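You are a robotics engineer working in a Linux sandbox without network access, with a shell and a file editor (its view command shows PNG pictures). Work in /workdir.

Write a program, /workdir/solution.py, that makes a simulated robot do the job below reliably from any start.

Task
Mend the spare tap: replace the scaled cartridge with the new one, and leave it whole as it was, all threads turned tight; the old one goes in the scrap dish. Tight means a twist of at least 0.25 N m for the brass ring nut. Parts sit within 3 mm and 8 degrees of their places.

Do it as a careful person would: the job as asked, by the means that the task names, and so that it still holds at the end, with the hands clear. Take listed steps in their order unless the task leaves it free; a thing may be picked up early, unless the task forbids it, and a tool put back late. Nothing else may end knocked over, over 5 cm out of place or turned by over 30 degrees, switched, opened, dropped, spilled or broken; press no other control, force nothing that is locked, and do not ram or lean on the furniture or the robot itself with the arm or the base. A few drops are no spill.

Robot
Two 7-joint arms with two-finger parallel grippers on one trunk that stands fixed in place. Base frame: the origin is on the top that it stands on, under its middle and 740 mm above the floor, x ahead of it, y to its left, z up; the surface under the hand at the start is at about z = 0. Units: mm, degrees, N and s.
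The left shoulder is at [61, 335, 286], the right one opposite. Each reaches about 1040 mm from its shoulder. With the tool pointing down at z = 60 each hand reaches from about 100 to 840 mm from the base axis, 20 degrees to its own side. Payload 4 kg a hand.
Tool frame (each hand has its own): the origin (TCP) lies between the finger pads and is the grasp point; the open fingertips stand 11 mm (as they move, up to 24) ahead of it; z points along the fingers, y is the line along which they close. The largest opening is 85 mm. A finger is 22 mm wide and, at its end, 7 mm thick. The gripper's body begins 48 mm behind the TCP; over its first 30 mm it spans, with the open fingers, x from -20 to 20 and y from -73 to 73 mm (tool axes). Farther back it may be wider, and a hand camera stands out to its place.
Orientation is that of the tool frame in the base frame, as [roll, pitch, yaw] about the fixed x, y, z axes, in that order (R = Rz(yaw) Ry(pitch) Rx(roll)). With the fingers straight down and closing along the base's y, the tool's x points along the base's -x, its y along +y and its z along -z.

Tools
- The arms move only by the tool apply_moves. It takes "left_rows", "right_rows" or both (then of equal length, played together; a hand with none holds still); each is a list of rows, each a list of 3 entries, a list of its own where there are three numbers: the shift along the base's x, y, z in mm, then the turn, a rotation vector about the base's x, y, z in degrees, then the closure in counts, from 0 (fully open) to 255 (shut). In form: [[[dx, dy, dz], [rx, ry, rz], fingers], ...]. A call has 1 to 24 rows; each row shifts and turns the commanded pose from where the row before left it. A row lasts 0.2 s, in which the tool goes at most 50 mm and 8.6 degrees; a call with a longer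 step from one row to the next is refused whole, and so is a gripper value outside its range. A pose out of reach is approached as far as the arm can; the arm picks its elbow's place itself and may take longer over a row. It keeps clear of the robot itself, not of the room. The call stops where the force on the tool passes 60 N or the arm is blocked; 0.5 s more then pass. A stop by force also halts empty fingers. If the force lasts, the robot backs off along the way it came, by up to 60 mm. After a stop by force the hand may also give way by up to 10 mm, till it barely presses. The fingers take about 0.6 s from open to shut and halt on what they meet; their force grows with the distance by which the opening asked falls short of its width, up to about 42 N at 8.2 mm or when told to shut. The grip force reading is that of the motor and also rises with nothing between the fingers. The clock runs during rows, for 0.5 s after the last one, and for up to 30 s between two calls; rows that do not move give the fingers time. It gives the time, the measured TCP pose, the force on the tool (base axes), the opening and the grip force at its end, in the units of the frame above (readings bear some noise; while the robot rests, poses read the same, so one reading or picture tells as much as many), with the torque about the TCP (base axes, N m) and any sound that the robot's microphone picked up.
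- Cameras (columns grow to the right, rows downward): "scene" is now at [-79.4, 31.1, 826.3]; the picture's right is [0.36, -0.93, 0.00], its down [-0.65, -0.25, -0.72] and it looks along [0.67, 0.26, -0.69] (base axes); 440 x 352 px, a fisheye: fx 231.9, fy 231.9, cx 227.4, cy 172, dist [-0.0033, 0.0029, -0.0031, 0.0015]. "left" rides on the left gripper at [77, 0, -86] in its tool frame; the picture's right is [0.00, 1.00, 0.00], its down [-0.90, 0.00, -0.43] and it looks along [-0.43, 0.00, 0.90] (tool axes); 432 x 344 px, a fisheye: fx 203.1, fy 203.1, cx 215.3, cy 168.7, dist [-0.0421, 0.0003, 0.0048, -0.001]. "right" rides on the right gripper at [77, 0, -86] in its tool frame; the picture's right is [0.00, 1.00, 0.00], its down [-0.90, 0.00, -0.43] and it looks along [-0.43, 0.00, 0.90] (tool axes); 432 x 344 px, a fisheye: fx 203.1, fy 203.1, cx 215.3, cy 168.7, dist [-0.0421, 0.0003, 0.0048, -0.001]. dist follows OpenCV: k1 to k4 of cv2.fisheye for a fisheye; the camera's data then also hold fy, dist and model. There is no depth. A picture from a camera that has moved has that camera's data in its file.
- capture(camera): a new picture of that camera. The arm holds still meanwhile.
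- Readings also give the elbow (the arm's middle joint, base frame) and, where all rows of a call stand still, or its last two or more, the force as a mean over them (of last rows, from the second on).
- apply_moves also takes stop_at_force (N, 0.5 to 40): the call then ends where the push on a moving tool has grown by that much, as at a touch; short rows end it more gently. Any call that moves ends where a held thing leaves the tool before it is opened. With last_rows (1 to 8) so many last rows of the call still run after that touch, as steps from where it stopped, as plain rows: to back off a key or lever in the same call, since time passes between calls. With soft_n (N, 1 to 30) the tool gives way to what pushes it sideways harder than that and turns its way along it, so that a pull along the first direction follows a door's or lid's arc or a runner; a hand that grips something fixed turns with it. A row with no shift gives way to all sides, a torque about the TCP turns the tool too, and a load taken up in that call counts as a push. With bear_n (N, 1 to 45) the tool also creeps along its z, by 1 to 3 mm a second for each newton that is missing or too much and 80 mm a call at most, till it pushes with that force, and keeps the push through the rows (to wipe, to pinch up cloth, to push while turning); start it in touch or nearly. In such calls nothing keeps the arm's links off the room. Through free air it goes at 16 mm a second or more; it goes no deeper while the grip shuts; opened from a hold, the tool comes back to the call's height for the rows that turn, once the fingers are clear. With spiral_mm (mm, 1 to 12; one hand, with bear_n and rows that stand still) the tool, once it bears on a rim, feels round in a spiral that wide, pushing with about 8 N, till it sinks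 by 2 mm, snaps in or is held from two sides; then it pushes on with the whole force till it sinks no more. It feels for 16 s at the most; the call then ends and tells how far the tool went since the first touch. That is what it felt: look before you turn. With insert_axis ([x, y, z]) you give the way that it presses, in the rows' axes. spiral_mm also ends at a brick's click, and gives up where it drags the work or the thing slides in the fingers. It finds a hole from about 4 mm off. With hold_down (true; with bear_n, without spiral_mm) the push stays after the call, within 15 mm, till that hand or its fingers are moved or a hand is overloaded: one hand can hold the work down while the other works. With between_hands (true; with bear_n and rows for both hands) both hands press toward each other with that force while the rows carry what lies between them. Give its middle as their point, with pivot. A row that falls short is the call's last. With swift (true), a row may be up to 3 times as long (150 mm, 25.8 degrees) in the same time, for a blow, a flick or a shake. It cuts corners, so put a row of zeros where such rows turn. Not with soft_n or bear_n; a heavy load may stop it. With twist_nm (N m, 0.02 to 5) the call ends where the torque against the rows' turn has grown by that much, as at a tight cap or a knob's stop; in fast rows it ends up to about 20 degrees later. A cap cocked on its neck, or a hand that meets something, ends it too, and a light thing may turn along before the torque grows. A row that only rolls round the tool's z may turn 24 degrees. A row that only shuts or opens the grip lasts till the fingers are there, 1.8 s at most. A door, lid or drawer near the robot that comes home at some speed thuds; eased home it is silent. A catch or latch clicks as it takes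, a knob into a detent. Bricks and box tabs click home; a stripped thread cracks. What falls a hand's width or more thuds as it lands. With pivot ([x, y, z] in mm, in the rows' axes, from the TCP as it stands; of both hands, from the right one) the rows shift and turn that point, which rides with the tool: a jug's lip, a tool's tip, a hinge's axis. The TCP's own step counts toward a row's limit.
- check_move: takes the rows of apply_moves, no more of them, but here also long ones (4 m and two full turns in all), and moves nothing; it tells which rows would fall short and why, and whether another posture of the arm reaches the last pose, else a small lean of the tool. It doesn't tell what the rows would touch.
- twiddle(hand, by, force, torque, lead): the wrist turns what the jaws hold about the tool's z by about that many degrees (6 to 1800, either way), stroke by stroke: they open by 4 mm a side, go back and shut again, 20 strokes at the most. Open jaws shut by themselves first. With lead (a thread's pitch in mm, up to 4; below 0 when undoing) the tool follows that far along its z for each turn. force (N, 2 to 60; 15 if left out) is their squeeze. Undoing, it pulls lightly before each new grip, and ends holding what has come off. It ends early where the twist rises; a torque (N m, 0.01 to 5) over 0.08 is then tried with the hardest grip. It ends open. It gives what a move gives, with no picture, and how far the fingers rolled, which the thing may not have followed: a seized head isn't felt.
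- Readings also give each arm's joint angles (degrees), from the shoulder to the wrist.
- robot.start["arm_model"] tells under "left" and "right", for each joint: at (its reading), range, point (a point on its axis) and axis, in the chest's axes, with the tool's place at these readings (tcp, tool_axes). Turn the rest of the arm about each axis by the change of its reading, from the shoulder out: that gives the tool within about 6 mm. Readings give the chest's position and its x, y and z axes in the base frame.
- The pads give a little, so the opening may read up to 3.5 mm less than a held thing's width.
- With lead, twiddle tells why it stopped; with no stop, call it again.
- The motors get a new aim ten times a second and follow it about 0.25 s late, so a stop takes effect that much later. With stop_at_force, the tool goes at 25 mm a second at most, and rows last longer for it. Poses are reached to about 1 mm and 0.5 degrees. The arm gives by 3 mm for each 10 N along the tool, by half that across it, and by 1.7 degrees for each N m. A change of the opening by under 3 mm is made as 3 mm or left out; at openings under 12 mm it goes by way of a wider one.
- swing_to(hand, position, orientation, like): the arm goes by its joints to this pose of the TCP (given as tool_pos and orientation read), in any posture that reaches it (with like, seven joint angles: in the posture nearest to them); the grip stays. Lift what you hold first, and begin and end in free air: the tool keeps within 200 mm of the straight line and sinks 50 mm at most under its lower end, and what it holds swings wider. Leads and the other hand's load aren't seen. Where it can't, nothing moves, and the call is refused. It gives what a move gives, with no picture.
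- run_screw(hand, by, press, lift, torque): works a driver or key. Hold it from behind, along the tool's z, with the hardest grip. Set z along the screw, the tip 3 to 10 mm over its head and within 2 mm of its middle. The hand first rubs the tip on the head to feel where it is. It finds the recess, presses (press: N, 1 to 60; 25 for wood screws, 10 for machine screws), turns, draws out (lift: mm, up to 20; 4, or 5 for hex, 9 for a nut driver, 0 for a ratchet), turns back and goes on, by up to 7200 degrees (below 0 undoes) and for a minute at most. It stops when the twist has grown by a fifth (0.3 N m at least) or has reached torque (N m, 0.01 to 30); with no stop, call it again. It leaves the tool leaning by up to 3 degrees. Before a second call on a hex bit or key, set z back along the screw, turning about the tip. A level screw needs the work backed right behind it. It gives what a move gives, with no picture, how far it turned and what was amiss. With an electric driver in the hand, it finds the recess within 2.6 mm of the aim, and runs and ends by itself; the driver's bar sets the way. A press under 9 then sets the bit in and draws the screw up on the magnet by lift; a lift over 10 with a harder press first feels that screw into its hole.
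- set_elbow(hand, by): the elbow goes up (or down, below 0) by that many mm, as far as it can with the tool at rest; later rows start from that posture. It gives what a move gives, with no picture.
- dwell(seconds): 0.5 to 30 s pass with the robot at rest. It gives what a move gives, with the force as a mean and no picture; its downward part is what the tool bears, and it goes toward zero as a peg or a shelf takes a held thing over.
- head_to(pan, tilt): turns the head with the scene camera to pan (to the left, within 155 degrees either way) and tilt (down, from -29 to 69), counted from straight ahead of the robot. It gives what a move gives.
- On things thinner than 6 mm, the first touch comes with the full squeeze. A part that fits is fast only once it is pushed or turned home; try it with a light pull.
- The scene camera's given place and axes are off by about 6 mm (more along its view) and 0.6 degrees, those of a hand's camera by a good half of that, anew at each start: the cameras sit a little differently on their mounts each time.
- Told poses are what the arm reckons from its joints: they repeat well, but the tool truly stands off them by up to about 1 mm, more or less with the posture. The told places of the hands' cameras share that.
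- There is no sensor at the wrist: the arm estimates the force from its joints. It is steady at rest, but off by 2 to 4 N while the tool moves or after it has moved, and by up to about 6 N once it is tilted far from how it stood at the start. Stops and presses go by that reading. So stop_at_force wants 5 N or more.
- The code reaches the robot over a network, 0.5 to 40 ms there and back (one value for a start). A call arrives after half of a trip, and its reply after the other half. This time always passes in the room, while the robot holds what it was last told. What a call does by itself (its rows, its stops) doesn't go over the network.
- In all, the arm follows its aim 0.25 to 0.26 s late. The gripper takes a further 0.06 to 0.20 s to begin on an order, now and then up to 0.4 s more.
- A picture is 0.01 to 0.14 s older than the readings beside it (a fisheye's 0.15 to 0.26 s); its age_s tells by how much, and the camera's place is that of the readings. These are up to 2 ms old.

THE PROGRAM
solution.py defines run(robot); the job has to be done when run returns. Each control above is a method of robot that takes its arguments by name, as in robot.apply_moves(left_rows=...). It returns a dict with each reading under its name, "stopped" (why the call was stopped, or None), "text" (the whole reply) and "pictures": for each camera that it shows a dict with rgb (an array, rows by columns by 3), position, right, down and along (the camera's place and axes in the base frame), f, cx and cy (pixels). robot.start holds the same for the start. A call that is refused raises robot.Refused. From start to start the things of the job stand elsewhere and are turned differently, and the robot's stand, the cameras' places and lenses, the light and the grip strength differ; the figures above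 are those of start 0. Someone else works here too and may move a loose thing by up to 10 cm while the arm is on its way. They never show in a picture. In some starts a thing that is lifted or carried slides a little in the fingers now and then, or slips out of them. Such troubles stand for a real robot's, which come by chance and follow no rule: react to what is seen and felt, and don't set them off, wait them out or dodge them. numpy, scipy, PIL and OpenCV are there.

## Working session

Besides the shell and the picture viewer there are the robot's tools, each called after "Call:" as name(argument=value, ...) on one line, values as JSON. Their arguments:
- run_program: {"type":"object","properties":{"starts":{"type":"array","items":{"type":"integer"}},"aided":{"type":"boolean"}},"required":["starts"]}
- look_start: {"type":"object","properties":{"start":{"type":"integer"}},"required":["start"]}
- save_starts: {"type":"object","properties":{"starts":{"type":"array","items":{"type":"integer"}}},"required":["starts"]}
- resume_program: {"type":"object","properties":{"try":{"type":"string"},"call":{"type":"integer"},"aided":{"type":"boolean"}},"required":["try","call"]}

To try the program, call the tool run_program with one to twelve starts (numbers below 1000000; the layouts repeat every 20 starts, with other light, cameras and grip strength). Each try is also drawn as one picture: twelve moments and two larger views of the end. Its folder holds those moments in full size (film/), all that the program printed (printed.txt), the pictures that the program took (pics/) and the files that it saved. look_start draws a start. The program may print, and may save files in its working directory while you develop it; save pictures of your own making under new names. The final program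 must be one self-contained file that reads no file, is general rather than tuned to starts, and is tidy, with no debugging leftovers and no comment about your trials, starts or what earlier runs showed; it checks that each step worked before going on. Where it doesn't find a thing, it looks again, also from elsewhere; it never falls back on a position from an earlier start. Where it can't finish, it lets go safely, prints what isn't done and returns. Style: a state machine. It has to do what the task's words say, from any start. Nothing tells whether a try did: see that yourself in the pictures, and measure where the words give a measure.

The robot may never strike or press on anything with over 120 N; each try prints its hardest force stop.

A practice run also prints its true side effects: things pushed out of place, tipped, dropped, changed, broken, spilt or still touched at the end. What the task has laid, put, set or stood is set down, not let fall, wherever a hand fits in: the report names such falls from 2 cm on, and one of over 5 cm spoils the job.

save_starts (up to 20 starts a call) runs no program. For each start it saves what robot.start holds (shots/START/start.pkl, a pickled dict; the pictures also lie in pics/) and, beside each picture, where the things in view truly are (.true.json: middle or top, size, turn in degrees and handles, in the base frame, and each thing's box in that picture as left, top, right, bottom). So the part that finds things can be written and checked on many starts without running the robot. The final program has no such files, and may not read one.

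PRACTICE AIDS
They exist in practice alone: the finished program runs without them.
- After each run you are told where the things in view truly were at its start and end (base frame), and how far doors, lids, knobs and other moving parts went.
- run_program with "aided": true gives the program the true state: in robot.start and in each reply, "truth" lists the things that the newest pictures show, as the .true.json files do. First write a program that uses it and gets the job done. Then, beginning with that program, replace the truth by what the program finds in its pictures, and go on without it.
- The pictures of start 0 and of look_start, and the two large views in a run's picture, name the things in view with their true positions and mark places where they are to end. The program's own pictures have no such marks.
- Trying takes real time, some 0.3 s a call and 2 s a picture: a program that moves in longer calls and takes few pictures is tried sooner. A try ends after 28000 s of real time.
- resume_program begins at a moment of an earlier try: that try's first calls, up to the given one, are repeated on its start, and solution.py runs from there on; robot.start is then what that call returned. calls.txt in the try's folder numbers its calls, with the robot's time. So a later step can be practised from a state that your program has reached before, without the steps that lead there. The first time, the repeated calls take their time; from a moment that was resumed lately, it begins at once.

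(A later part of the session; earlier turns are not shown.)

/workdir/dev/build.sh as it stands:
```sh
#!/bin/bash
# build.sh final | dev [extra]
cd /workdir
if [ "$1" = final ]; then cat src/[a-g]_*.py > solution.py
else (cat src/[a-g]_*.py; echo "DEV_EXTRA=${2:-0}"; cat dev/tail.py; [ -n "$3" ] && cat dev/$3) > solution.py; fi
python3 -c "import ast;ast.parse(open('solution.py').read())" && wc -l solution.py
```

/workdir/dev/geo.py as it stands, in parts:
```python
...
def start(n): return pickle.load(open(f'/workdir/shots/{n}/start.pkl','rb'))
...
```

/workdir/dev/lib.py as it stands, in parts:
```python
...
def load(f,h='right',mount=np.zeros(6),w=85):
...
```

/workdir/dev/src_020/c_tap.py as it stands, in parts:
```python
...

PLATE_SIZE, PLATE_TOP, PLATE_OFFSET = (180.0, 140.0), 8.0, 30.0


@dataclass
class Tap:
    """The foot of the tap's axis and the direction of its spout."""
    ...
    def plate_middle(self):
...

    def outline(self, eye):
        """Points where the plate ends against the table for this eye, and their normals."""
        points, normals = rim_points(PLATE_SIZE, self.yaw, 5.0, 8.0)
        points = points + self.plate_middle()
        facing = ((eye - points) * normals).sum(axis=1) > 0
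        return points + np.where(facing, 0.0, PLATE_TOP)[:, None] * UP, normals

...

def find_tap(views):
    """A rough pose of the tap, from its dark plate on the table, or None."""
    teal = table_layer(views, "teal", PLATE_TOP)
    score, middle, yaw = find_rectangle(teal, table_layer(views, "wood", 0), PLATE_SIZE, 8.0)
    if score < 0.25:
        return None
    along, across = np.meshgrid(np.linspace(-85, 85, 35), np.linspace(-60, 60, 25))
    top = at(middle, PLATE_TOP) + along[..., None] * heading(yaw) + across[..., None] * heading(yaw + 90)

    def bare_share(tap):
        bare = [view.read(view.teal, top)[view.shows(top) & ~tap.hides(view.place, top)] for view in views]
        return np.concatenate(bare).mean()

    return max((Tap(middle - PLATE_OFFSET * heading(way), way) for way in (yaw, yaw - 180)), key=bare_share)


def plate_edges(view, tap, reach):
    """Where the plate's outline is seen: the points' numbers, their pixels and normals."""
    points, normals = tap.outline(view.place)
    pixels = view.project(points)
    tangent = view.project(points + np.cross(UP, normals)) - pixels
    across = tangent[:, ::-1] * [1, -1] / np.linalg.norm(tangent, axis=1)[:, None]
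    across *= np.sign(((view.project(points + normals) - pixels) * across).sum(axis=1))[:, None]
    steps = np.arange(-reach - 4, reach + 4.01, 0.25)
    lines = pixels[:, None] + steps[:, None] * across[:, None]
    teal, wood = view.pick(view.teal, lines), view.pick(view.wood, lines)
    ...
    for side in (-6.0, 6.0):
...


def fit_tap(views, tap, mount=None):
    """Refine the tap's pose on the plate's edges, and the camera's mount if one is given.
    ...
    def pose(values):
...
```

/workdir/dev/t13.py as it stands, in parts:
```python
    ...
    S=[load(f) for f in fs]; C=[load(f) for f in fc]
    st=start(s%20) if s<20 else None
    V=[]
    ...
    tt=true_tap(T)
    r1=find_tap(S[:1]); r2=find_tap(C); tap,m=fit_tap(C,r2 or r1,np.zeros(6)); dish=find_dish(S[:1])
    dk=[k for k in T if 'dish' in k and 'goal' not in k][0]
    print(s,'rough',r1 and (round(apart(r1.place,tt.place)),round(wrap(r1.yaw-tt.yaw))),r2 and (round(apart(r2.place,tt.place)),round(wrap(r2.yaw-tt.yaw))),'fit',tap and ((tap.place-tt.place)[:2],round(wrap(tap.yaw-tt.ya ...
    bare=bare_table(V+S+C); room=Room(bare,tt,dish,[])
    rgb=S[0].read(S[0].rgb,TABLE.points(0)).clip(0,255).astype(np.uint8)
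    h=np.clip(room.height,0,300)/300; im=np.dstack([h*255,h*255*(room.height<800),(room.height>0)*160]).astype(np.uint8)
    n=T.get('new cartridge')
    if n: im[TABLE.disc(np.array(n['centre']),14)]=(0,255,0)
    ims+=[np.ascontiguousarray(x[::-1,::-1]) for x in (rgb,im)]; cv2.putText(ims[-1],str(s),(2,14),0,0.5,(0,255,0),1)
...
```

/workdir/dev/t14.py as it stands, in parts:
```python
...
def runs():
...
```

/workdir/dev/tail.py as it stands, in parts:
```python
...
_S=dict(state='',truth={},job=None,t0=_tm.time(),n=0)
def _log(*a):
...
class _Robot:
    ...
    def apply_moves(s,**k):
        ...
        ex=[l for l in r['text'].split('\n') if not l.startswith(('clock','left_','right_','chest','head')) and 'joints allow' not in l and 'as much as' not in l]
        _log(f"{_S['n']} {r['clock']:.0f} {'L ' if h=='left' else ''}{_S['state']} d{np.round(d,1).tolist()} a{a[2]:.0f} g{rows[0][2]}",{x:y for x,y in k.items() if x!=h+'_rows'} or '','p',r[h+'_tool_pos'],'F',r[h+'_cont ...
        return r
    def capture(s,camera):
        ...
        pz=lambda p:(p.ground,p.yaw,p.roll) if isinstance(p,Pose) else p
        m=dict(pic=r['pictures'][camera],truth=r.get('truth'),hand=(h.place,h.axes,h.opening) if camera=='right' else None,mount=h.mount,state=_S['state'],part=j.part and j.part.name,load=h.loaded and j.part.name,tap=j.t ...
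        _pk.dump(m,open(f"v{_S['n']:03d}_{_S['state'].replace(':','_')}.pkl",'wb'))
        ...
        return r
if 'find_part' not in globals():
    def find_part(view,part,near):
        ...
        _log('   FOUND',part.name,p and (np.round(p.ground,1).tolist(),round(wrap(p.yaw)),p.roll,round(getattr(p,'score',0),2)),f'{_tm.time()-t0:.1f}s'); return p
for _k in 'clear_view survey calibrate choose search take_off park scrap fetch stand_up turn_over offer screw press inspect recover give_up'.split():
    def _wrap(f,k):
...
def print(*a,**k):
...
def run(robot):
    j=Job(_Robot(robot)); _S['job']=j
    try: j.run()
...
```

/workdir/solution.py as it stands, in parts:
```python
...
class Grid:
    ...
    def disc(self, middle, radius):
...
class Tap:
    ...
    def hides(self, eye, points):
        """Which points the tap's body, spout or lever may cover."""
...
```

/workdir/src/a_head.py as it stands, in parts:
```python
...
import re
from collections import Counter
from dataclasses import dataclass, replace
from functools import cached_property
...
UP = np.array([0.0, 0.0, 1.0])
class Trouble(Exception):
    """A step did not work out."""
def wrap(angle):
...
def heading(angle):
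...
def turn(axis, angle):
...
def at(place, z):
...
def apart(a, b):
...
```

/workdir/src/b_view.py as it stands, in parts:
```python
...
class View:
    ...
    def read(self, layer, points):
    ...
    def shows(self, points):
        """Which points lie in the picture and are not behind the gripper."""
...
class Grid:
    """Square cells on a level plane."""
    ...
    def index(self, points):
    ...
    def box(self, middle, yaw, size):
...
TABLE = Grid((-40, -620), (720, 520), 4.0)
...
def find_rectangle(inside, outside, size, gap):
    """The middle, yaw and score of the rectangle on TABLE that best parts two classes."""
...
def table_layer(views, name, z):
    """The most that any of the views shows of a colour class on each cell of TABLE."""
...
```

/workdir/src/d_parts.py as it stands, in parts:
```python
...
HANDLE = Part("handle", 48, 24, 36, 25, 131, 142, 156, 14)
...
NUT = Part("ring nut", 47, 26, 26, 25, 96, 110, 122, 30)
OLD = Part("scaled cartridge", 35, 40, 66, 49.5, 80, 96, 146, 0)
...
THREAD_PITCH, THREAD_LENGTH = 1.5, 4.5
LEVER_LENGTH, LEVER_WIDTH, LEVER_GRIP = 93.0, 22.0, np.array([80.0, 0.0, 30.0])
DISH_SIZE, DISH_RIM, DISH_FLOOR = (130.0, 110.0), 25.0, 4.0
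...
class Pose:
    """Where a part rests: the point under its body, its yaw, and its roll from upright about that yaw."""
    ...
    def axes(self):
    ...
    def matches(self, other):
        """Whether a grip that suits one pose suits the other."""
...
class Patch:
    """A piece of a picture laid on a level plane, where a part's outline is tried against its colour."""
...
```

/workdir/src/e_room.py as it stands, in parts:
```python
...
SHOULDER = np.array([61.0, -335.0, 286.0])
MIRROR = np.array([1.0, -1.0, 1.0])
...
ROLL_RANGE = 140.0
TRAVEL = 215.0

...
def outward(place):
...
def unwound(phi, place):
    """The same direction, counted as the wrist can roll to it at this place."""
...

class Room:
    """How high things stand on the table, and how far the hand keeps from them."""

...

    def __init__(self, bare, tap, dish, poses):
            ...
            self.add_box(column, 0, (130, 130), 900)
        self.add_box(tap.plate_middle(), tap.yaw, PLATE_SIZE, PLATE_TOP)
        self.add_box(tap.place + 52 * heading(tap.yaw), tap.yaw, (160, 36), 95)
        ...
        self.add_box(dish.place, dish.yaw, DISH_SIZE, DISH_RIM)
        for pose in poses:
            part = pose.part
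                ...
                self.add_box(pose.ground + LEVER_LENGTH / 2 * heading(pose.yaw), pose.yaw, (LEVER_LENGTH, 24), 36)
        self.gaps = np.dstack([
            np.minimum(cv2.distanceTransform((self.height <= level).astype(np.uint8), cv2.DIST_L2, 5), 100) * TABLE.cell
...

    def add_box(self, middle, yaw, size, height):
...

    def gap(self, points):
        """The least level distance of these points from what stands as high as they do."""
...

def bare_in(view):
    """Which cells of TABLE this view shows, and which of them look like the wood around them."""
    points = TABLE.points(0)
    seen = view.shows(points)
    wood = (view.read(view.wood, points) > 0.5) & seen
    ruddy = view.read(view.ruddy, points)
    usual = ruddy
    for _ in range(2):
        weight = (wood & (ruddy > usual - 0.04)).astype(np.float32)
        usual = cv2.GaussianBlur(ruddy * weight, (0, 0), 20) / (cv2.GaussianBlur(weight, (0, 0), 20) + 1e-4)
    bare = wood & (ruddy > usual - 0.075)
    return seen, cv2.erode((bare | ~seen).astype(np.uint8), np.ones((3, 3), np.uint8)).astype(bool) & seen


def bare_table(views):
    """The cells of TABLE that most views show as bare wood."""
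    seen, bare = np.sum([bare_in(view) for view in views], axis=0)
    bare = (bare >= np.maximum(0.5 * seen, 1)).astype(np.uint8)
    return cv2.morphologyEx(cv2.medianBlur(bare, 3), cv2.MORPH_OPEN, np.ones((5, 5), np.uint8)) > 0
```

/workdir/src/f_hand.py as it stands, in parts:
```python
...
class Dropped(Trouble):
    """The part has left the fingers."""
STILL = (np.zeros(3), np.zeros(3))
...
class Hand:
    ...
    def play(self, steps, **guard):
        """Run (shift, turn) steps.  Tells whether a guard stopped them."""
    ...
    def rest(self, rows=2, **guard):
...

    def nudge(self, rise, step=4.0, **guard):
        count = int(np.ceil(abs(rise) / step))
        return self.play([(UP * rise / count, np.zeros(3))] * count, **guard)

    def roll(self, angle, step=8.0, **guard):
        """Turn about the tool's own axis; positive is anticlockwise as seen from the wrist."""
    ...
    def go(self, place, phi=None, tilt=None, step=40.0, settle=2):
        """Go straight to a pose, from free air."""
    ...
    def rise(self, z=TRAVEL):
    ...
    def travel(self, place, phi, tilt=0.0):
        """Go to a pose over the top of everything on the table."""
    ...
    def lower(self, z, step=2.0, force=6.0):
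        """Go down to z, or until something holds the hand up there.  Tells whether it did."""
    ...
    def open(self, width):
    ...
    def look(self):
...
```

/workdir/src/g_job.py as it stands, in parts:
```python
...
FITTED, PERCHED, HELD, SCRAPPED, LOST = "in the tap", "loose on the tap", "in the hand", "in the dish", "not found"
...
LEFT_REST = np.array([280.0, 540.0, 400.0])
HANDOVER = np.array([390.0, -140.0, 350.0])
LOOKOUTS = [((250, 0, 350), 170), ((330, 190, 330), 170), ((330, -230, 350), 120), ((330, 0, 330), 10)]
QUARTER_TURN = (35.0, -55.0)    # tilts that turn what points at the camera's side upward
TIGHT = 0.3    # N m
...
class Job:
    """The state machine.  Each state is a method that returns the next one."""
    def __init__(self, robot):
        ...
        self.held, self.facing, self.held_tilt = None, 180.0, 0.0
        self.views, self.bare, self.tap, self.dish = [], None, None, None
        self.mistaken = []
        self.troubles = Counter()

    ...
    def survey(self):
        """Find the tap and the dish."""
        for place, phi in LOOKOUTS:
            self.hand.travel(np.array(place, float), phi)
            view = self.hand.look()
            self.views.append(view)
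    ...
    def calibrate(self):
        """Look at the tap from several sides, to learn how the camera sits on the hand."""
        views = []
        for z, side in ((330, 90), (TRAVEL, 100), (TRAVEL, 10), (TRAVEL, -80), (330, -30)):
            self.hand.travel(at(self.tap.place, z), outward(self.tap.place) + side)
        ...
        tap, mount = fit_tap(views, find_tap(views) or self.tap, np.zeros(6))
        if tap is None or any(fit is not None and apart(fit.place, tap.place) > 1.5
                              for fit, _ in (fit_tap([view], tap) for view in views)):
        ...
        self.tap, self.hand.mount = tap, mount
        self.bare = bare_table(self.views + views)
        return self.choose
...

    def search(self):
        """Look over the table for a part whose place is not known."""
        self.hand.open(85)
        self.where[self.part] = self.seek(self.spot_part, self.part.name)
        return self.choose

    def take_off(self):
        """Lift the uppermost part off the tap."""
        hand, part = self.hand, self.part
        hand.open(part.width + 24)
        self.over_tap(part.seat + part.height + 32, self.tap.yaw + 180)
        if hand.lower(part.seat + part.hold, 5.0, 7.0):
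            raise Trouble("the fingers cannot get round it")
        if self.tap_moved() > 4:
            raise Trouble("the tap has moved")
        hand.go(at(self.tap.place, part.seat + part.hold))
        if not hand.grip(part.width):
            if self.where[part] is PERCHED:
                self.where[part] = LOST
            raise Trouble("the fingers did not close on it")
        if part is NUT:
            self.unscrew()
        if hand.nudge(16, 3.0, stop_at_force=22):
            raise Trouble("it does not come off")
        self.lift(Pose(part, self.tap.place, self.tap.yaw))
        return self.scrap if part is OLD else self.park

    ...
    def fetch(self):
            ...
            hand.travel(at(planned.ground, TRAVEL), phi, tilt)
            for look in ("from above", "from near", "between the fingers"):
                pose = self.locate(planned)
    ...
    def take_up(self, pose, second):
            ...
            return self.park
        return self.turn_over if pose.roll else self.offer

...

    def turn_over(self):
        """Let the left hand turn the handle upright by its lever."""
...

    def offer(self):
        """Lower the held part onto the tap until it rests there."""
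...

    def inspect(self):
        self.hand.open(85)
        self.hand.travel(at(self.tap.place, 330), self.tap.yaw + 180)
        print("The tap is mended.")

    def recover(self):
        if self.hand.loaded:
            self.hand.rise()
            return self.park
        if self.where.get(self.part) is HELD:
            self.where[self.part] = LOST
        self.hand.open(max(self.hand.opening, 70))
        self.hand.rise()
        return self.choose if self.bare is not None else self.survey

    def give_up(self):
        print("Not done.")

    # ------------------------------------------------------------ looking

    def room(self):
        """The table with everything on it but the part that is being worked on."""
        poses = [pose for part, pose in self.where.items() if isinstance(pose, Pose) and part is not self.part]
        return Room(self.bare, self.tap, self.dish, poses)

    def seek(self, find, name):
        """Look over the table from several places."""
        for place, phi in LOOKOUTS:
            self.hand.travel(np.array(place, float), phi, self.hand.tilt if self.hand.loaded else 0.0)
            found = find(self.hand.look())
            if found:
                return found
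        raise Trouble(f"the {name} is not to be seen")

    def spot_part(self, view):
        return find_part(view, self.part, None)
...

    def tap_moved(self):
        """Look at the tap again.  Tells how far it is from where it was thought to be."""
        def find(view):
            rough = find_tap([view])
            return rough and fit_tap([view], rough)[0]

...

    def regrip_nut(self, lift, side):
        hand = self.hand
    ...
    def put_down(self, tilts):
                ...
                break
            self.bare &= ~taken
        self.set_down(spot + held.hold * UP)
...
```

```bash
cd /workdir && cat > dev/t15.py <<'E'
from t14 import *
def dots(view,tap):
    offs=np.array([(x,y,0) for x in np.arange(-5,5.1,1) for y in np.arange(-5,5.1,1)])
    c=at(tap.place,154.3)+offs; a=heading(tap.yaw+90)
    L=view.ruddy
    r,b,ro,bo=(view.read(L,c+k*a) for k in (-4,4,-11,11))
    return (r-b).max(), np.minimum(r-ro,bo-b).max(),
for r,fs,tt in runs():
    V=[load(f) for f in fs[:6]]
    fl=Tap(tt.place+60*heading(tt.yaw),tt.yaw+180)
    A=np.array([dots(v,tt) for v in V]); B=np.array([dots(v,fl) for v in V])
    print(r[5:],A[:,0],B[:,0],A[1:].mean(0),B[1:].mean(0))
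E
time python3 dev/t15.py
```

```text
020_start0 [0.36 0.42 0.93 1.11 0.86 0.4 ] [0.03 0.04 0.18 0.17 0.02 0.01] [0.74 0.13] [0.08 0.01]
020_start13 [0.2  0.39 0.76 1.   0.84 0.31] [0.19 0.02 0.04 0.02 0.18 0.  ] [0.66 0.11] [0.05 0.01]
020_start16 [0.37 0.68 0.93 1.34 1.24 0.61] [0.01 0.01 0.03 0.01 0.12 0.06] [0.96 0.26] [0.04 0.01]
020_start18 [0.31 0.27 0.   0.55 0.11 0.39] [0.02 0.03 0.01 0.05 0.03 0.05] [0.26 0.08] [0.03 0.01]
020_start2 [0.27 0.4  0.89 1.23 1.   0.39] [0.04 0.02 0.   0.13 0.15 0.04] [0.78 0.16] [0.07 0.01]
020_start27 [0.38 0.38 0.67 0.98 0.91 0.41] [0.02 0.01 0.08 0.09 0.2  0.14] [0.67 0.1 ] [0.1 0. ]
020_start3 [0.12 0.6  0.99 1.15 0.97 0.42] [0.01 0.02 0.02 0.22 0.04 0.02] [0.83 0.17] [0.06 0.01]
020_start34 [0.25 0.36 0.56 0.9  0.85 0.38] [0.01 0.15 0.02 0.19 0.09 0.01] [0.61 0.1 ] [0.09 0.01]
020_start4 [0.42 0.47 1.1  1.33 1.23 0.56] [0.04 0.08 0.14 0.04 0.24 0.06] [0.94 0.17] [0.11 0.03]
020_start5 [0.05 0.28 0.59 1.   0.8  0.29] [0.01 0.09 0.24 0.11 0.03 0.03] [0.59 0.12] [0.1  0.02]
020_start6 [0.12 0.38 1.06 1.15 0.81 0.26] [0.02 0.03 0.16 0.23 0.22 0.04] [0.73 0.18] [0.14 0.01]
020_start8 [0.22 0.57 1.06 1.2  0.99 0.49] [0.02 0.02 0.02 0.18 0.11 0.02] [0.86 0.21] [0.07 0.01]
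022_start1 [0.39 0.51 0.84 1.13 1.11 0.46] [0.12 0.1  0.17 0.01 0.07 0.07] [0.81 0.14] [0.09 0.01]
022_start3 [0.1  0.55 1.02 1.05 1.02 0.37] [0.01 0.05 0.04 0.22 0.07 0.03] [0.8  0.16] [0.08 0.01]
022_start8 [0.22 0.47 1.1  1.16 0.99 0.47] [0.02 0.03 0.02 0.23 0.1  0.02] [0.84 0.21] [0.08 0.01]
real	0m1.714s
user	0m1.759s
sys	0m0.128s
```

```bash
cd /workdir && python3 - <<'E'
s=open('src/c_tap.py').read()
a=s.index('def find_tap'); b=s.index('def plate_edges')
s=s[:a]+'''def find_tap(views, like=0.0):
    """A rough pose of the tap, from its dark plate on the table, or None.

    Of the two ways that the spout may point, it is the one nearer to the yaw given.
    """
    score, middle, yaw = find_rectangle(table_layer(views, "teal", PLATE_TOP), table_layer(views, "wood", 0), PLATE_SIZE, 8.0)
    yaw = like + wrap(2 * (yaw - like)) / 2
    return Tap(middle - PLATE_OFFSET * heading(yaw), yaw) if score > 0.25 else None


def dot_contrast(views, tap):
    """How plainly the handle's red and blue dots show over the axis of this pose."""
    spots = Grid(tap.place - 8, tap.place + 9, 1.0).points(DOTS_HEIGHT)
    aside = DOTS_APART / 2 * heading(tap.yaw + 90)
    return sum((view.read(view.ruddy, spots - aside) - view.read(view.ruddy, spots + aside)).max() for view in views)


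'''+s[b:]
s=s.replace("PLATE_SIZE, PLATE_TOP, PLATE_OFFSET = (180.0, 140.0), 8.0, 30.0\n","PLATE_SIZE, PLATE_TOP, PLATE_OFFSET = (180.0, 140.0), 8.0, 30.0\nDOTS_HEIGHT, DOTS_APART = 154.3, 8.0\n")
s=s.replace('''    def outline(self, eye):''','''    def reversed(self):
        """The other pose that has its plate in the same place."""
        return Tap(2 * self.plate_middle() - self.place, self.yaw + 180)

    def outline(self, eye):''')
open('src/c_tap.py','w').write(s)

s=open('src/e_room.py').read()
a=s.index('class Room:'); b=s.index('        self.add_box(tap.plate_middle()')
s=s[:a]+'''def bare_in(view):
    """Which cells of TABLE this view shows, and which of them look like the wood around them."""
    points = TABLE.points(0)
    seen = view.shows(points)
    wood = (view.read(view.wood, points) > 0.5) & seen
    ruddy = view.read(view.ruddy, points)
    usual = ruddy
    for _ in range(2):
        weight = (wood & (ruddy > usual - 0.04)).astype(np.float32)
        usual = cv2.GaussianBlur(ruddy * weight, (0, 0), 20) / (cv2.GaussianBlur(weight, (0, 0), 20) + 1e-4)
    bare = wood & (ruddy > usual - 0.075)
    return seen, morph(bare | ~seen, cv2.MORPH_ERODE, 12) & seen


def morph(cells, operation, size):
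    return cv2.morphologyEx(cells.astype(np.uint8), operation, np.ones((int(size / TABLE.cell) | 1,) * 2, np.uint8)) > 0


def distance_from(cells):
    return np.minimum(cv2.distanceTransform((~cells).astype(np.uint8), cv2.DIST_L2, 5), 100) * TABLE.cell


class Table:
    """Where the table is bare, and how high its scenery stands.

    A large patch that no view shows as wood is taken for something tall, and all
    beyond the table's edges for a wall.
    """

    def __init__(self, views):
        seen, bare = np.sum([bare_in(view) for view in views], axis=0)
        self.bare, glimpsed = (morph(cv2.medianBlur(cells.astype(np.uint8), 3), cv2.MORPH_OPEN, 20)
                               for cells in (bare >= np.maximum(0.5 * seen, 1), bare >= 1))
        large = morph(morph(~glimpsed, cv2.MORPH_OPEN, 156), cv2.MORPH_DILATE, 120) & ~self.bare
        self.height = np.minimum(265.0, 30.0 * large + 3.0 * distance_from(~large))
        hull = cv2.convexHull(cv2.findNonZero(np.pad(glimpsed[1:-1, 1:-1], 1).astype(np.uint8)))
        self.height[cv2.fillConvexPoly(np.zeros(bare.shape, np.uint8), hull, 1) == 0] = WALL
        for column in (SHOULDER, SHOULDER * MIRROR, np.array([-20.0, 0.0])):
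            self.height[TABLE.box(column, 0, (130, 130))] = WALL


class Room:
    """How high things stand on the table, and how far the hand keeps from them."""

    LEVELS = np.array([0.0, 12.0, 22.0, 45.0, 75.0, 110.0, 150.0, 200.0, 270.0])

    def __init__(self, table, tap, dish, poses):
        self.height = np.maximum(table.height, 20.0 * ~table.bare)
'''+s[b:]
s=s[:s.rindex('\n\ndef bare_in')]
s=s.replace('''np.dstack([
            np.minimum(cv2.distanceTransform((self.height <= level).astype(np.uint8), cv2.DIST_L2, 5), 100) * TABLE.cell
            for level in self.LEVELS])''','np.dstack([distance_from(self.height > level) for level in self.LEVELS])')
s=s.replace("TRAVEL = 215.0","TRAVEL, WALL = 215.0, 900.0")
open('src/e_room.py','w').write(s)
s=open('dev/t13.py').read()
s=s.replace("tap,m=fit_tap(C,r2 or r1,np.zeros(6))","r2=max((r2,r2.reversed()),key=lambda t:dot_contrast(C,t)); print(np.round([dot_contrast(C,t) for t in (r2,r2.reversed())],1),end=' '); tap,m=fit_tap(C,r2 or r1,np.zeros(6))")
s=s.replace("bare=bare_table(V+S+C); room=Room(bare,","room=Room(Table(V+S+C),").replace("r1=find_tap(S[:1])","r1=find_tap(S[:1],tt.yaw)").replace(",[round(wrap(t.yaw-tt.yaw)) if t else None for t in (find_tap([v]) for v in C)]","")
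s=s.replace("st=start(s%20) if s<20 else None","st=pickle.load(open(r+'/start.pkl','rb')) if os.path.exists(r+'/start.pkl') else start(s) if s<20 else None")
open('dev/t13.py','w').write(s)
E
tail -5 src/e_room.py; rm -f pics/a.png; python3 dev/t13.py 'runs/020_start*'
```

```text
                lever = np.array([50.0, 75.0, 100.0])[:, None] * heading(phi + facing)
                room = np.minimum(room, self.gap(spots[:, None] + lever) - 12)
            total = worth + 2 * room - 0.03 * np.abs(wrap(again[0] - outward(spots)))
            choices += [(total[i], spots[i], phi) for i in np.argsort(-total)[:40:8] if room[i] > 3]
        return [(spot, phi) for _, spot, phi in sorted(choices, key=lambda choice: -choice[0])]
[3.7 0.8] 0 rough (1, -2) (3, -2) fit (array([ 1.42, -0.27]), np.float64(-0.7)) dish 10
[3.4 0.7] 13 rough (2, -3) (1, 1) fit (array([-1.43, -0.82]), np.float64(-0.2)) dish 6
[4.8 0.7] 16 rough (5, 0) (4, 0) fit (array([ 0.51, -1.56]), np.float64(-0.6)) dish 4
[1.5 0.6] 18 rough (3, -2) (1, -2) fit (array([ 0.76, -0.92]), np.float64(-0.5)) dish 8
[4.  0.7] 2 rough (4, 0) (4, 0) fit (array([ 0.84, -1.31]), np.float64(-0.6)) dish 6
[3.3 0.7] 27 rough (2, 0) (4, 0) fit (array([-0.66, -0.16]), np.float64(0.3)) dish 4
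[4.7 0.7] 3 rough (11, -2) (4, 2) fit (array([ 0.47, -0.39]), np.float64(0.4)) dish 5
[3.1 0.7] 34 rough (4, 0) (3, 0) fit (array([-0.25, -0.98]), np.float64(-0.3)) dish 2
[4.7 0.6] 4 rough (5, -1) (3, -1) fit (array([ 0.73, -0.65]), np.float64(-0.2)) dish 6
[2.9 0.8] 5 rough (5, 1) (3, 1) fit (array([-1.27, -0.32]), np.float64(-0.4)) dish 9
[3.8 0.8] 6 rough (5, -1) (7, 3) fit (array([-0.44,  1.44]), np.float64(0.1)) dish 4
[4.3 0.7] 8 rough (2, 1) (2, 1) fit (array([0.45, 0.63]), np.float64(0.1)) dish 8
```

View /workdir/pics/a.png

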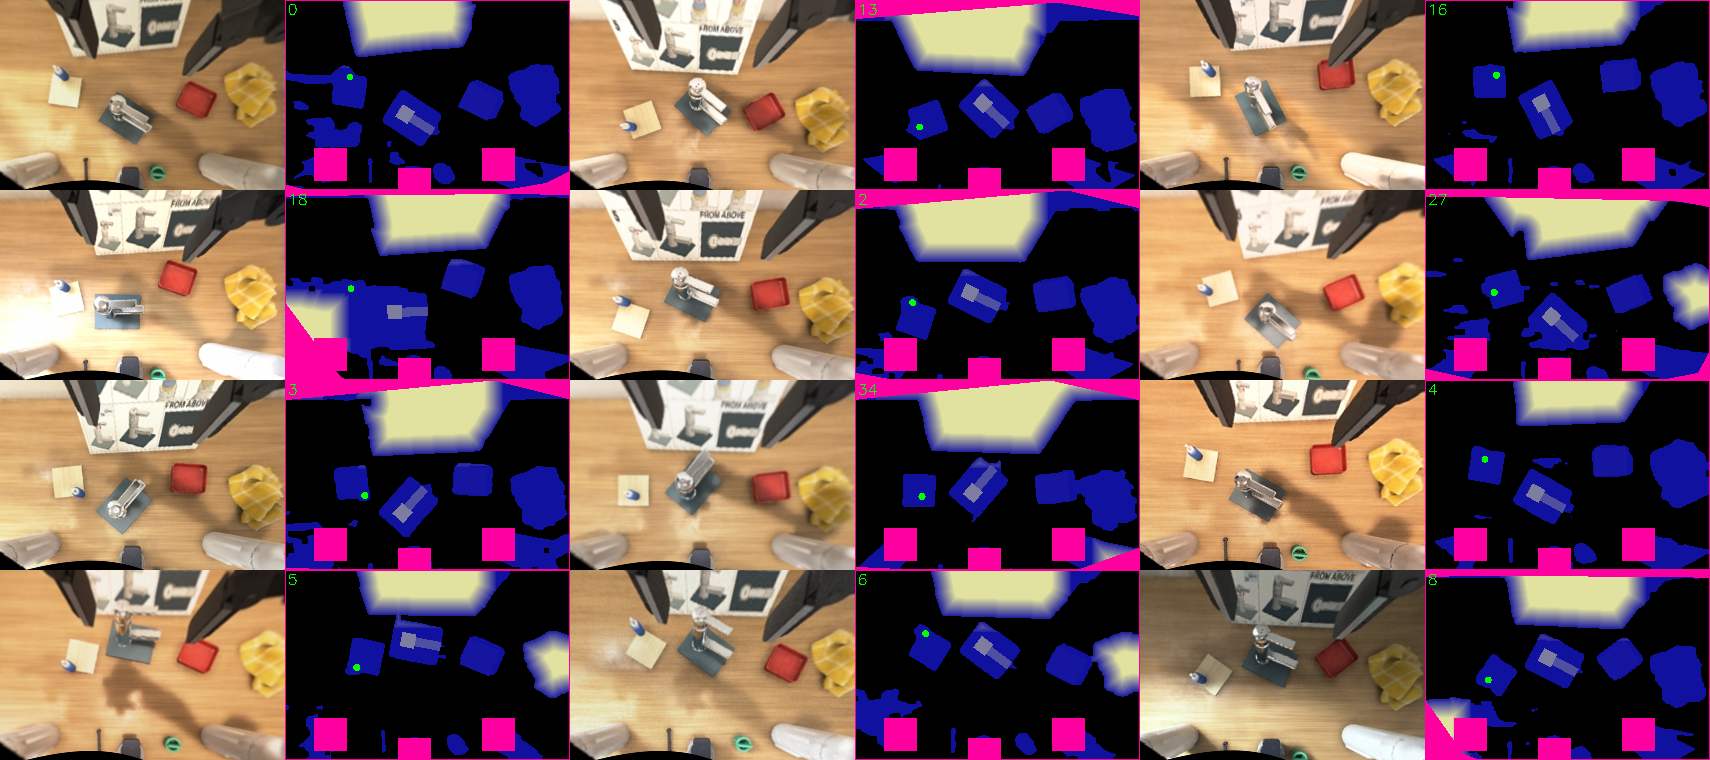

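```bash
cd /workdir && python3 - <<'E'
s=open('src/e_room.py').read()
a=s.index("        hull = cv2.convexHull"); b=s.index("        for column in")
s=s[:a]+'''        inside = np.pad(np.outer(self.bare.sum(axis=1) > 20, self.bare.sum(axis=0) > 12)[1:-1, 1:-1], 1)
        self.height[morph(morph(~inside, cv2.MORPH_DILATE, 48), cv2.MORPH_OPEN, 0)] = WALL
'''.replace("morph(morph(~inside, cv2.MORPH_DILATE, 48), cv2.MORPH_OPEN, 0)","morph(~inside, cv2.MORPH_DILATE, 48)")+s[b:]
a=s.index("        self.add_box(tap.plate_middle()"); b=s.index("        for pose in poses:"); c=s.index("        self.gaps = ")
s=s[:a]+s[b:c]+"        self.tap, self.screens = tap, self.height.copy()\n"+s[a:b]+s[c:]
s=s.replace('''    def gap(self, points):''','''    def hidden_from(self, eye):
        """The cells of TABLE on which something stands between this eye and a loose part."""
        points = TABLE.points(Patch.LEVEL)
        hidden = self.tap.hides(eye, points)
        for z in np.arange(36.0, min(eye[2] - 20, 270), 10.0):
            hidden |= self.screens[TABLE.index(points + (eye - points) * (z - Patch.LEVEL) / (eye[2] - Patch.LEVEL))] >= z
        return hidden

    def gap(self, points):''')
open('src/e_room.py','w').write(s)

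s=open('src/g_job.py').read()
def rep(a,b,cnt=1):
    global s
    assert s.count(a)>=1,a
    s=s.replace(a,b) if cnt==0 else s.replace(a,b,cnt)
def between(a,b,new):
    global s
    i=s.index(a); j=s.index(b,i); s=s[:i]+new+s[j:]
rep("HANDOVER = np.array([390.0, -140.0, 350.0])","HANDOVER, LEFTWARD = np.array([390.0, -140.0, 350.0]), heading(90)")
rep('''QUARTER_TURN =''','''SURE, LIKELY = 0.5, 0.33    # scores of a sighting
QUARTER_TURN =''')
rep("self.views, self.bare, self.tap, self.dish = [], None, None, None\n        self.mistaken = []","self.views, self.table, self.tap, self.dish = [], None, None, None\n        self.lookouts = deque((np.array(place, float), phi) for place, phi in LOOKOUTS)\n        self.mistaken = []    # poses that a nearer look did not bear out")
rep("self.troubles = Counter()","self.helper_roll = None    # while the left hand is out\n        self.troubles = Counter()")
rep('''        for place, phi in LOOKOUTS:
            self.hand.travel(np.array(place, float), phi)
            view''','''        for place, phi in self.lookouts:
            self.hand.travel(place, phi)
            view''')
between("        views = []\n        for z, side","        if tap is None",'''        views, middle = [], self.tap.plate_middle()
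        for z, side in ((330, 90), (330, -30), (TRAVEL, -80), (TRAVEL, 10), (TRAVEL, 100)):
            self.hand.travel(at(middle, z), outward(middle) + side)
            views.append(self.hand.look())
            rough = find_tap(views) or self.tap
            rough = max((rough, rough.reversed()), key=lambda tap: dot_contrast(views, tap))
            middle = rough.place
        tap, mount = fit_tap(views, rough, np.zeros(6))
''')
rep("self.bare = bare_table(self.views + views)","self.table = Table(self.views + views)")
between("    def search(self):","    def take_off",'''    def search(self):
        """Look over the table for a part whose place is not known."""
        hand, seen = self.hand, []
        over_tap = apart(hand.place, self.tap.place) < 40 and self.held and self.held.part is self.part
        hand.open(85)
        for place, phi in [(at(hand.place, 330), hand.phi), *self.lookouts]:
            hand.travel(place, phi)
            seen += self.sightings(self.table.height < 60)
            if any(pose.score > SURE for pose in seen):
                break
        best = max(seen, key=lambda pose: pose.score, default=None)
        if best and best.score > (SURE - 0.05 if over_tap else LIKELY):
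            self.where[self.part] = best
        elif self.held and self.held.part is self.part:
            self.where[self.part], self.held = PERCHED, None
        else:
            raise Trouble("it is not to be seen")
        return self.choose

''')
between("        hand.open(part.width + 24)\n        self.over_tap","        if part is NUT:",'''        loose = self.where[part] is PERCHED
        opening = 85 if loose else part.width + 24
        hand.open(opening)
        self.over_tap(part.seat + part.height + 32 + 20 * loose, self.tap.yaw + 180)
        if hand.lower(part.seat + part.hold, 5.0, 7.0):
            raise Trouble("the fingers cannot get round it")
        if self.tap_moved() > 4:
            raise Trouble("the tap has moved")
        for lift in (0, 12, 24) if loose else (0,):
            hand.go(at(self.tap.place, part.seat + part.hold + lift))
            if hand.grip(part.width):
                break
            hand.open(opening)
        else:
            self.where[part] = LOST if loose else FITTED
            raise Trouble("the fingers did not close on it")
''')
between("            for look in (\"from above\"","        raise Trouble(\"the fingers cannot get round it\")\n\n    def take_up",'''            for z, trust in ((planned.top + 45, 0.12), (None, 0.03)):
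                pose = self.locate(planned, trust)
                if not pose.matches(planned):
                    break
                if part is HANDLE or pose.lying:
                    phi += wrap(pose.yaw - planned.yaw)
                planned, grip = pose, pose.ground + pose.hold * UP
                hand.go(at(grip, z or hand.place[2]), unwound(phi, grip))
            else:
                if not hand.lower(grip[2], 5.0, 7.0) and not self.has_moved(pose):
                    return self.take_up(pose, second)
            hand.rise()
''')
rep("return self.turn_over if pose.roll else self.offer","return self.hand_over if pose.roll else self.offer")
between("    def turn_over(self):","    def offer(self):",'''    def hand_over(self):
        """Let the left hand take the handle by its lever and roll it upright."""
        hand, helper, pose = self.hand, self.helper, self.held
        hand.travel(HANDOVER, -90.0, -np.degrees(np.arcsin(pose.axes[2, 0])))
        middle = hand.place + hand.axes[:, 2] * (pose.hold - pose.middle[2] + pose.ground[2])
        lever = middle + turn("z", 90) @ turn("x", pose.roll) @ LEVER_GRIP
        helper.open(55)
        self.helper_roll = 0.0
        helper.go(lever + 70 * LEFTWARD, -90.0, -90.0)
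        self.roll_helper(pose.roll)
        helper.slide(-70 * LEFTWARD)
        if not helper.grip(LEVER_WIDTH):
            raise Trouble("the left hand misses the lever")
        hand.open(78)
        hand.go(hand.place + 60 * UP, tilt=0.0)
        self.roll_helper(0.0)
        return self.take_back

    def take_back(self):
        """Take the upright handle from the left hand."""
        hand, helper = self.hand, self.helper
        helper.rest(1)
        if helper.opening < 4:
            raise Dropped("it slipped out of the left hand")
        grip = helper.place - turn("z", 90) @ LEVER_GRIP + (HANDLE.hold - HANDLE.length / 2) * UP
        hand.open(78)
        hand.go(grip + 60 * UP, -90.0, 0.0)
        if hand.lower(grip[2], 5.0, 7.0) or not hand.grip(HANDLE.width):
            raise Trouble("the fingers cannot take it back")
        self.lift(Pose(HANDLE, np.zeros(3), 90.0))
        self.dismiss_helper()
        return self.park

''')
between("    def inspect(self):","    # ------------------------------------------------------------ looking",'''    def inspect(self):
        """Take the hand clear."""
        self.hand.open(85)
        self.hand.travel(at(self.tap.place, 330), self.tap.yaw + 180)
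        print("The tap is mended.")

    def recover(self):
        """Get the hands clear after a trouble, and go on from where the parts are."""
        hand = self.hand
        self.lookouts.rotate(-1)
        if not hand.loaded and self.helper.closure == 255 and self.helper.opening > 4:
            return self.take_back
        self.dismiss_helper()
        if hand.loaded:
            hand.rise()
            return self.park
        if self.where.get(self.part) is HELD:
            self.where[self.part] = LOST
        hand.open(min(hand.opening + 16, 85))
        hand.rise()
        return self.choose if self.table else self.survey

    def give_up(self):
        """Rest whatever is held, let go of it, and tell what is left to do."""
        for hand in (self.hand, self.helper):
            with suppress(Trouble, self.robot.Refused):
                if hand.closure == 255 and hand.opening > 4:
                    hand.lower(10, 5.0)
                hand.open(85)
                hand.rise()
        for part, where in self.where.items():
            if where is not (SCRAPPED if part is OLD else FITTED):
                print(f"Not done: the {part.name} is {where if isinstance(where, str) else 'on the table'}.")

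''')
rep("return Room(self.bare,","return Room(self.table,")
rep('''        for place, phi in LOOKOUTS:
            self.hand.travel(np.array(place, float), phi, self''','''        for place, phi in self.lookouts:
            self.hand.travel(place, phi, self''')
between("    def spot_part(self","    def tap_moved",'''    def sightings(self, within):
        """The poses that a new picture bears out for the part, on these cells of TABLE."""
        view = self.hand.look()
        poses = find_poses(view, self.part, self.room().hidden_from(view.place), within, PLATE_TOP * ~self.table.bare)
        for pose in poses:
            pose.score -= 0.12 * sum(wrong.part is pose.part and apart(wrong.ground, pose.ground) < 20 for wrong in self.mistaken)
        return poses

    def likeliest(self, expected, trust):
        """The best sighting near a pose, which is itself favoured by trust, or None."""
        def worth(pose):
            return pose.score + trust * (pose.roll == expected.roll and apart(pose.ground, expected.ground) < 12)

        return max((pose for pose in self.sightings(TABLE.disc(expected.ground, 130)) if worth(pose) > LIKELY + 0.05),
                   key=worth, default=None)

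    def locate(self, expected, trust):
        """Find the part near where it is expected, with a second look from aside if need be."""
        hand = self.hand
        pose = self.likeliest(expected, trust)
        if not pose:
            hand.go(hand.place + 30 * UP - 40 * heading(hand.phi))
            pose = self.likeliest(expected, trust)
        self.where[self.part] = pose or LOST
        if not pose:
            self.mistaken.append(expected)
            raise Trouble("it is not where it was")
        return pose

    def has_moved(self, pose):
        """Whether the part that should be between the fingers is plainly seen to be elsewhere."""
        seen = self.likeliest(pose, 0.3)
        if seen and seen.score > SURE and not seen.matches(pose):
            self.where[self.part] = seen
        return self.where[self.part] is not pose

''')
rep("rough = find_tap([view])\n","rough = find_tap([view], self.tap.yaw)\n")
rep("self.bare &= ~taken","self.table.bare &= ~taken")
rep('''    def regrip_nut(''','''    def roll_helper(self, roll):
        self.helper.roll(roll - self.helper_roll, 10.0)
        self.helper_roll = roll

    def dismiss_helper(self):
        if self.helper_roll is not None:
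            self.helper.open(55)
            self.helper.slide(70 * LEFTWARD)
            self.roll_helper(0.0)
            self.helper.go(LEFT_REST, -90.0, 0.0)
            self.helper_roll = None

    def regrip_nut(''')
open('src/g_job.py','w').write(s)

s=open('src/f_hand.py').read()
rep('''    def nudge(self, rise, step=4.0, **guard):
        count = int(np.ceil(abs(rise) / step))
        return self.play([(UP * rise / count, np.zeros(3))] * count, **guard)
''','''    def slide(self, shift, step=10.0, settle=2, **guard):
        count = int(np.ceil(np.linalg.norm(shift) / step))
        return self.play([(shift / count, np.zeros(3))] * count + [STILL] * settle, **guard)

    def nudge(self, rise, step=4.0, **guard):
        return self.slide(rise * UP, step, 0, **guard)
''')
open('src/f_hand.py','w').write(s)
s=open('src/a_head.py').read()
rep("from collections import Counter\n","from collections import Counter, deque\nfrom contextlib import suppress\n")
open('src/a_head.py','w').write(s)
s=open('src/d_parts.py').read()
rep("LEVER_LENGTH, LEVER_WIDTH, LEVER_GRIP = 93.0, 22.0, np.array([80.0, 0.0, 30.0])","LEVER_LENGTH, LEVER_WIDTH = 93.0, 22.0\nLEVER_GRIP = np.array([80.0, 0.0, 18.0])    # from the middle of the hub")
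open('src/d_parts.py','w').write(s)

s=open('dev/tail.py').read()
between("if 'find_part' not in globals():","for _k in",'''_fp=find_poses
def find_poses(view,part,*a,**k):
    t0=_tm.process_time(); P=_fp(view,part,*a,**k)
    _log('   FOUND',part.name,[(np.round(p.ground,1).tolist(),round(wrap(p.yaw)),p.roll,round(p.score,2)) for p in P[:3]],f'{_tm.process_time()-t0:.1f}s'); return P
''')
rep("turn_over offer","hand_over take_back offer")
rep("bare=None if j.bare is None else np.packbits(j.bare))","bare=j.table and np.packbits(j.table.bare),height=j.table and j.table.height.astype(np.uint16) if 'search' in _S['state'] else None)")
rep("    j=Job(_Robot(robot))","    _pk.dump({k:v for k,v in robot.start.items()},open('start.pkl','wb'))\n    j=Job(_Robot(robot))")
rep("'STOP' if r['stopped']","'STOP' if r['stopped']")
open('dev/tail.py','w').write(s)
E
bash dev/build.sh dev 0; python3 -m pyflakes solution.py 2>&1 | head; grep -n "self.held\b" src/g_job.py | head -30
```

```text
1437 solution.py
python3.13: No module named pyflakes
23:        self.held, self.facing, self.held_tilt = None, 180.0, 0.0
94:        over_tap = apart(hand.place, self.tap.place) < 40 and self.held and self.held.part is self.part
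104:        elif self.held and self.held.part is self.part:
105:            self.where[self.part], self.held = PERCHED, None
156:        self.set_down(spot + self.held.hold * UP)
204:        away = self.held.lying and self.held.axes[:, 2] @ heading(self.held.yaw - self.facing) < 0
223:        self.held, self.facing, self.held_tilt = pose, pose.yaw - phi, first
232:        hand, helper, pose = self.hand, self.helper, self.held
429:        self.held, self.facing, self.held_tilt = pose, pose.yaw - hand.phi, hand.tilt
469:        hand, held = self.hand, self.held
501:                if in_reach(spot + self.held.hold * UP, phi, tilt) and in_reach(at(spot, TRAVEL), phi, tilt):
```

```bash
cd /workdir && cat > dev/ed.py <<'E'
class Ed:
    def __init__(s,f): s.f='/workdir/'+f; s.s=open(s.f).read()
    def rep(s,a,b):
        assert s.s.count(a)==1,(s.s.count(a),a); s.s=s.s.replace(a,b); return s
    def between(s,a,b,new):
        assert s.s.count(a)==1,(s.s.count(a),a)
        i=s.s.index(a); j=s.s.index(b,i); s.s=s.s[:i]+new+s.s[j:]; return s
    def __enter__(s): return s
    def __exit__(s,t,*a):
        if not t: open(s.f,'w').write(s.s)
E
python3 - <<'E'
import sys; sys.path.insert(0,'dev')
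from ed import Ed
with Ed('src/g_job.py') as e:
    e.between("        hand, seen = self.hand, []\n","    def take_off",'''        hand, part = self.hand, self.part
        on_tap = Pose(part, self.tap.place, score=0.0)
        if self.held and self.held.part is part:
            on_tap.score = SURE - 0.05 if apart(hand.place, self.tap.place) < 40 else LIKELY + 0.02
        seen = [self.doubted(on_tap)]
        hand.open(85)
        for place, phi in [(at(hand.place, 330), hand.phi), *self.lookouts]:
            hand.travel(place, phi)
            seen += self.sightings(self.table.height < 60)
            best = max(seen, key=lambda pose: pose.score)
            if best.score > SURE:
                break
        if best.score < LIKELY:
            raise Trouble("it is not to be seen")
        self.where[part] = PERCHED if best is seen[0] else best
        return self.choose

''')
    e.rep('''            self.where[part] = LOST if loose else FITTED
''','''            if loose:
                self.where[part] = LOST
                self.mistaken.append(Pose(part, self.tap.place))
''')
    e.between("        for pose in poses:\n            pose.score -=","    def likeliest",'''        return [self.doubted(pose) for pose in poses]

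    def doubted(self, pose):
        misses = sum(wrong.part is pose.part and apart(wrong.ground, pose.ground) < 20 for wrong in self.mistaken)
        return replace(pose, score=pose.score - 0.1 * misses)

''')
E
bash dev/build.sh dev 0
```

```text
1441 solution.py
```

Call:
run_program(starts=[0,11,18,4], aided=true)

```text
start 0: the program ran to its end; ended at 515 s after 330 calls; force stops 0; side effects: none; picture: runs/023_start0/film.png
truly, at the start (base frame, mm): spare mixer tap middle [243.0, 8.0, 52.0], turned -122.0 degrees; new cartridge middle [410.0, 258.0, 41.0], turned -110.0 degrees; chrome dome cover middle [262.0, 37.0, 111.0], turned -122.0 degrees; mixer handle middle [244.0, 8.0, 149.0], turned -122.0 degrees; scrap dish top [318.0, -264.0, 4.0], turned -115.0 degrees; cartridge board middle [355.0, 259.0, 4.0], turned -99.0 degrees; spare tap leaflet middle [612.0, 28.0, 133.0], turned -84.0 degrees
truly, at the end (base frame, mm): spare mixer tap middle [243.0, 8.0, 52.0], turned -122.0 degrees; new cartridge middle [262.0, 38.0, 113.0], turned -153.0 degrees; chrome dome cover middle [262.0, 38.0, 111.0], turned -143.0 degrees; mixer handle middle [243.0, 9.0, 149.0], turned -123.0 degrees; scaled cartridge middle [320.0, -264.0, 37.0], turned -165.0 degrees; scrap dish top [318.0, -264.0, 4.0], turned -115.0 degrees; coarse filter middle [35.0, -105.0, 30.0], turned -96.0 degrees; cartridge board middle [355.0, 259.0, 4.0], turned -99.0 degrees; spare tap leaflet middle [612.0, 28.0, 133.0], turned -84.0 degrees; mill crank middle [35.0, 175.0, 13.0], turned -178.0 degrees; scrap dish middle [318.0, -264.0, 13.0], turned -115.0 degrees
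The tap is mended.
real 765 calls 330

start 11: the program ran to its end; ended at 442 s after 336 calls; force stops 0; side effects: none; picture: runs/023_start11/film.png
truly, at the start (base frame, mm): spare mixer tap middle [271.0, 34.0, 52.0], turned -57.0 degrees; new cartridge middle [481.0, 168.0, 17.0], turned 62.0 degrees; chrome dome cover middle [252.0, 63.0, 111.0], turned -57.0 degrees; mixer handle middle [271.0, 34.0, 149.0], turned -57.0 degrees; scrap dish top [330.0, -275.0, 4.0], turned -84.0 degrees; spare tap leaflet middle [614.0, 16.0, 133.0], turned -91.0 degrees; scrap dish middle [330.0, -275.0, 13.0], turned -84.0 degrees; cartridge board middle [401.0, 263.0, 4.0], turned -114.0 degrees
truly, at the end (base frame, mm): spare mixer tap middle [271.0, 34.0, 52.0], turned -57.0 degrees; new cartridge middle [481.0, 168.0, 17.0], turned 62.0 degrees; brass ring nut middle [105.0, 112.0, 13.0], turned -34.0 degrees; chrome dome cover middle [608.0, -501.0, 19.0], turned -60.0 degrees; mixer handle middle [555.0, -411.0, 18.0], turned -120.0 degrees; scaled cartridge middle [332.0, -276.0, 37.0], turned -162.0 degrees; scrap dish top [330.0, -275.0, 4.0], turned -84.0 degrees; cartridge board middle [401.0, 263.0, 4.0], turned -114.0 degrees; spare tap leaflet middle [614.0, 16.0, 133.0], turned -91.0 degrees
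fetch (new cartridge): the fingers cannot get round it
fetch (new cartridge): the fingers cannot get round it
fetch (new cartridge): the fingers cannot get round it
fetch (new cartridge): the fingers cannot get round it
fetch (new cartridge): the fingers cannot get round it
fetch (new cartridge): the fingers cannot get round it
fetch (new cartridge): the fingers cannot get round it
fetch (new cartridge): the fingers cannot get round it
fetch (new cartridge): the fingers cannot get round it
Not done: the handle is on the table.
Not done: the dome cover is on the table.
Not done: the ring nut is on the table.
Not done: the new cartridge is on the table.
real 604 calls 336

start 18: the program ran to its end; ended at 508 s after 333 calls; force stops 0; side effects: none; picture: runs/023_start18/film.png
truly, at the start (base frame, mm): spare mixer tap middle [230.0, 44.0, 52.0], turned -90.0 degrees; new cartridge middle [323.0, 254.0, 41.0], turned 90.0 degrees; chrome dome cover middle [230.0, 79.0, 111.0], turned -90.0 degrees; mixer handle middle [230.0, 44.0, 149.0], turned -90.0 degrees; scrap dish top [362.0, -189.0, 4.0], turned -109.0 degrees; spare tap leaflet middle [570.0, -68.0, 133.0], turned -86.0 degrees; cartridge board middle [281.0, 251.0, 4.0], turned -77.0 degrees; scrap dish middle [362.0, -189.0, 13.0], turned -109.0 degrees
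truly, at the end (base frame, mm): spare mixer tap middle [230.0, 44.0, 52.0], turned -90.0 degrees; new cartridge middle [230.0, 79.0, 113.0], turned 124.0 degrees; chrome dome cover middle [230.0, 79.0, 111.0], turned -176.0 degrees; mixer handle middle [230.0, 44.0, 149.0], turned -91.0 degrees; scaled cartridge middle [364.0, -188.0, 37.0], turned -155.0 degrees; scrap dish top [362.0, -188.0, 4.0], turned -109.0 degrees; cartridge board middle [281.0, 251.0, 4.0], turned -77.0 degrees; mill crank middle [-15.0, 175.0, 13.0], turned -178.0 degrees; coarse filter middle [-15.0, -105.0, 30.0], turned -96.0 degrees; spare tap leaflet middle [570.0, -68.0, 133.0], turned -86.0 degrees; scrap dish middle [362.0, -188.0, 13.0], turned -109.0 degrees
The tap is mended.
real 754 calls 333

start 4: the program ran to its end; ended at 564 s after 360 calls; force stops 0; side effects: none; picture: runs/023_start4/film.png
truly, at the start (base frame, mm): spare mixer tap middle [249.0, 45.0, 52.0], turned -119.0 degrees; new cartridge middle [401.0, 278.0, 41.0], turned -140.0 degrees; chrome dome cover middle [266.0, 75.0, 111.0], turned -119.0 degrees; mixer handle middle [249.0, 45.0, 149.0], turned -119.0 degrees; scrap dish top [388.0, -219.0, 4.0], turned -87.0 degrees; scrap dish middle [388.0, -219.0, 13.0], turned -87.0 degrees; cartridge board middle [371.0, 271.0, 4.0], turned -99.0 degrees; spare tap leaflet middle [640.0, -57.0, 133.0], turned -87.0 degrees
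truly, at the end (base frame, mm): spare mixer tap middle [249.0, 45.0, 52.0], turned -119.0 degrees; new cartridge middle [266.0, 75.0, 113.0], turned 138.0 degrees; chrome dome cover middle [266.0, 76.0, 111.0], turned -39.0 degrees; mixer handle middle [249.0, 46.0, 149.0], turned -119.0 degrees; scaled cartridge middle [389.0, -220.0, 37.0], turned -160.0 degrees; scrap dish top [388.0, -219.0, 4.0], turned -87.0 degrees; cartridge board middle [371.0, 271.0, 4.0], turned -99.0 degrees; mill crank middle [35.0, 175.0, 13.0], turned -178.0 degrees; coarse filter middle [35.0, -105.0, 30.0], turned -95.0 degrees
The tap is mended.
real 827 calls 360
```

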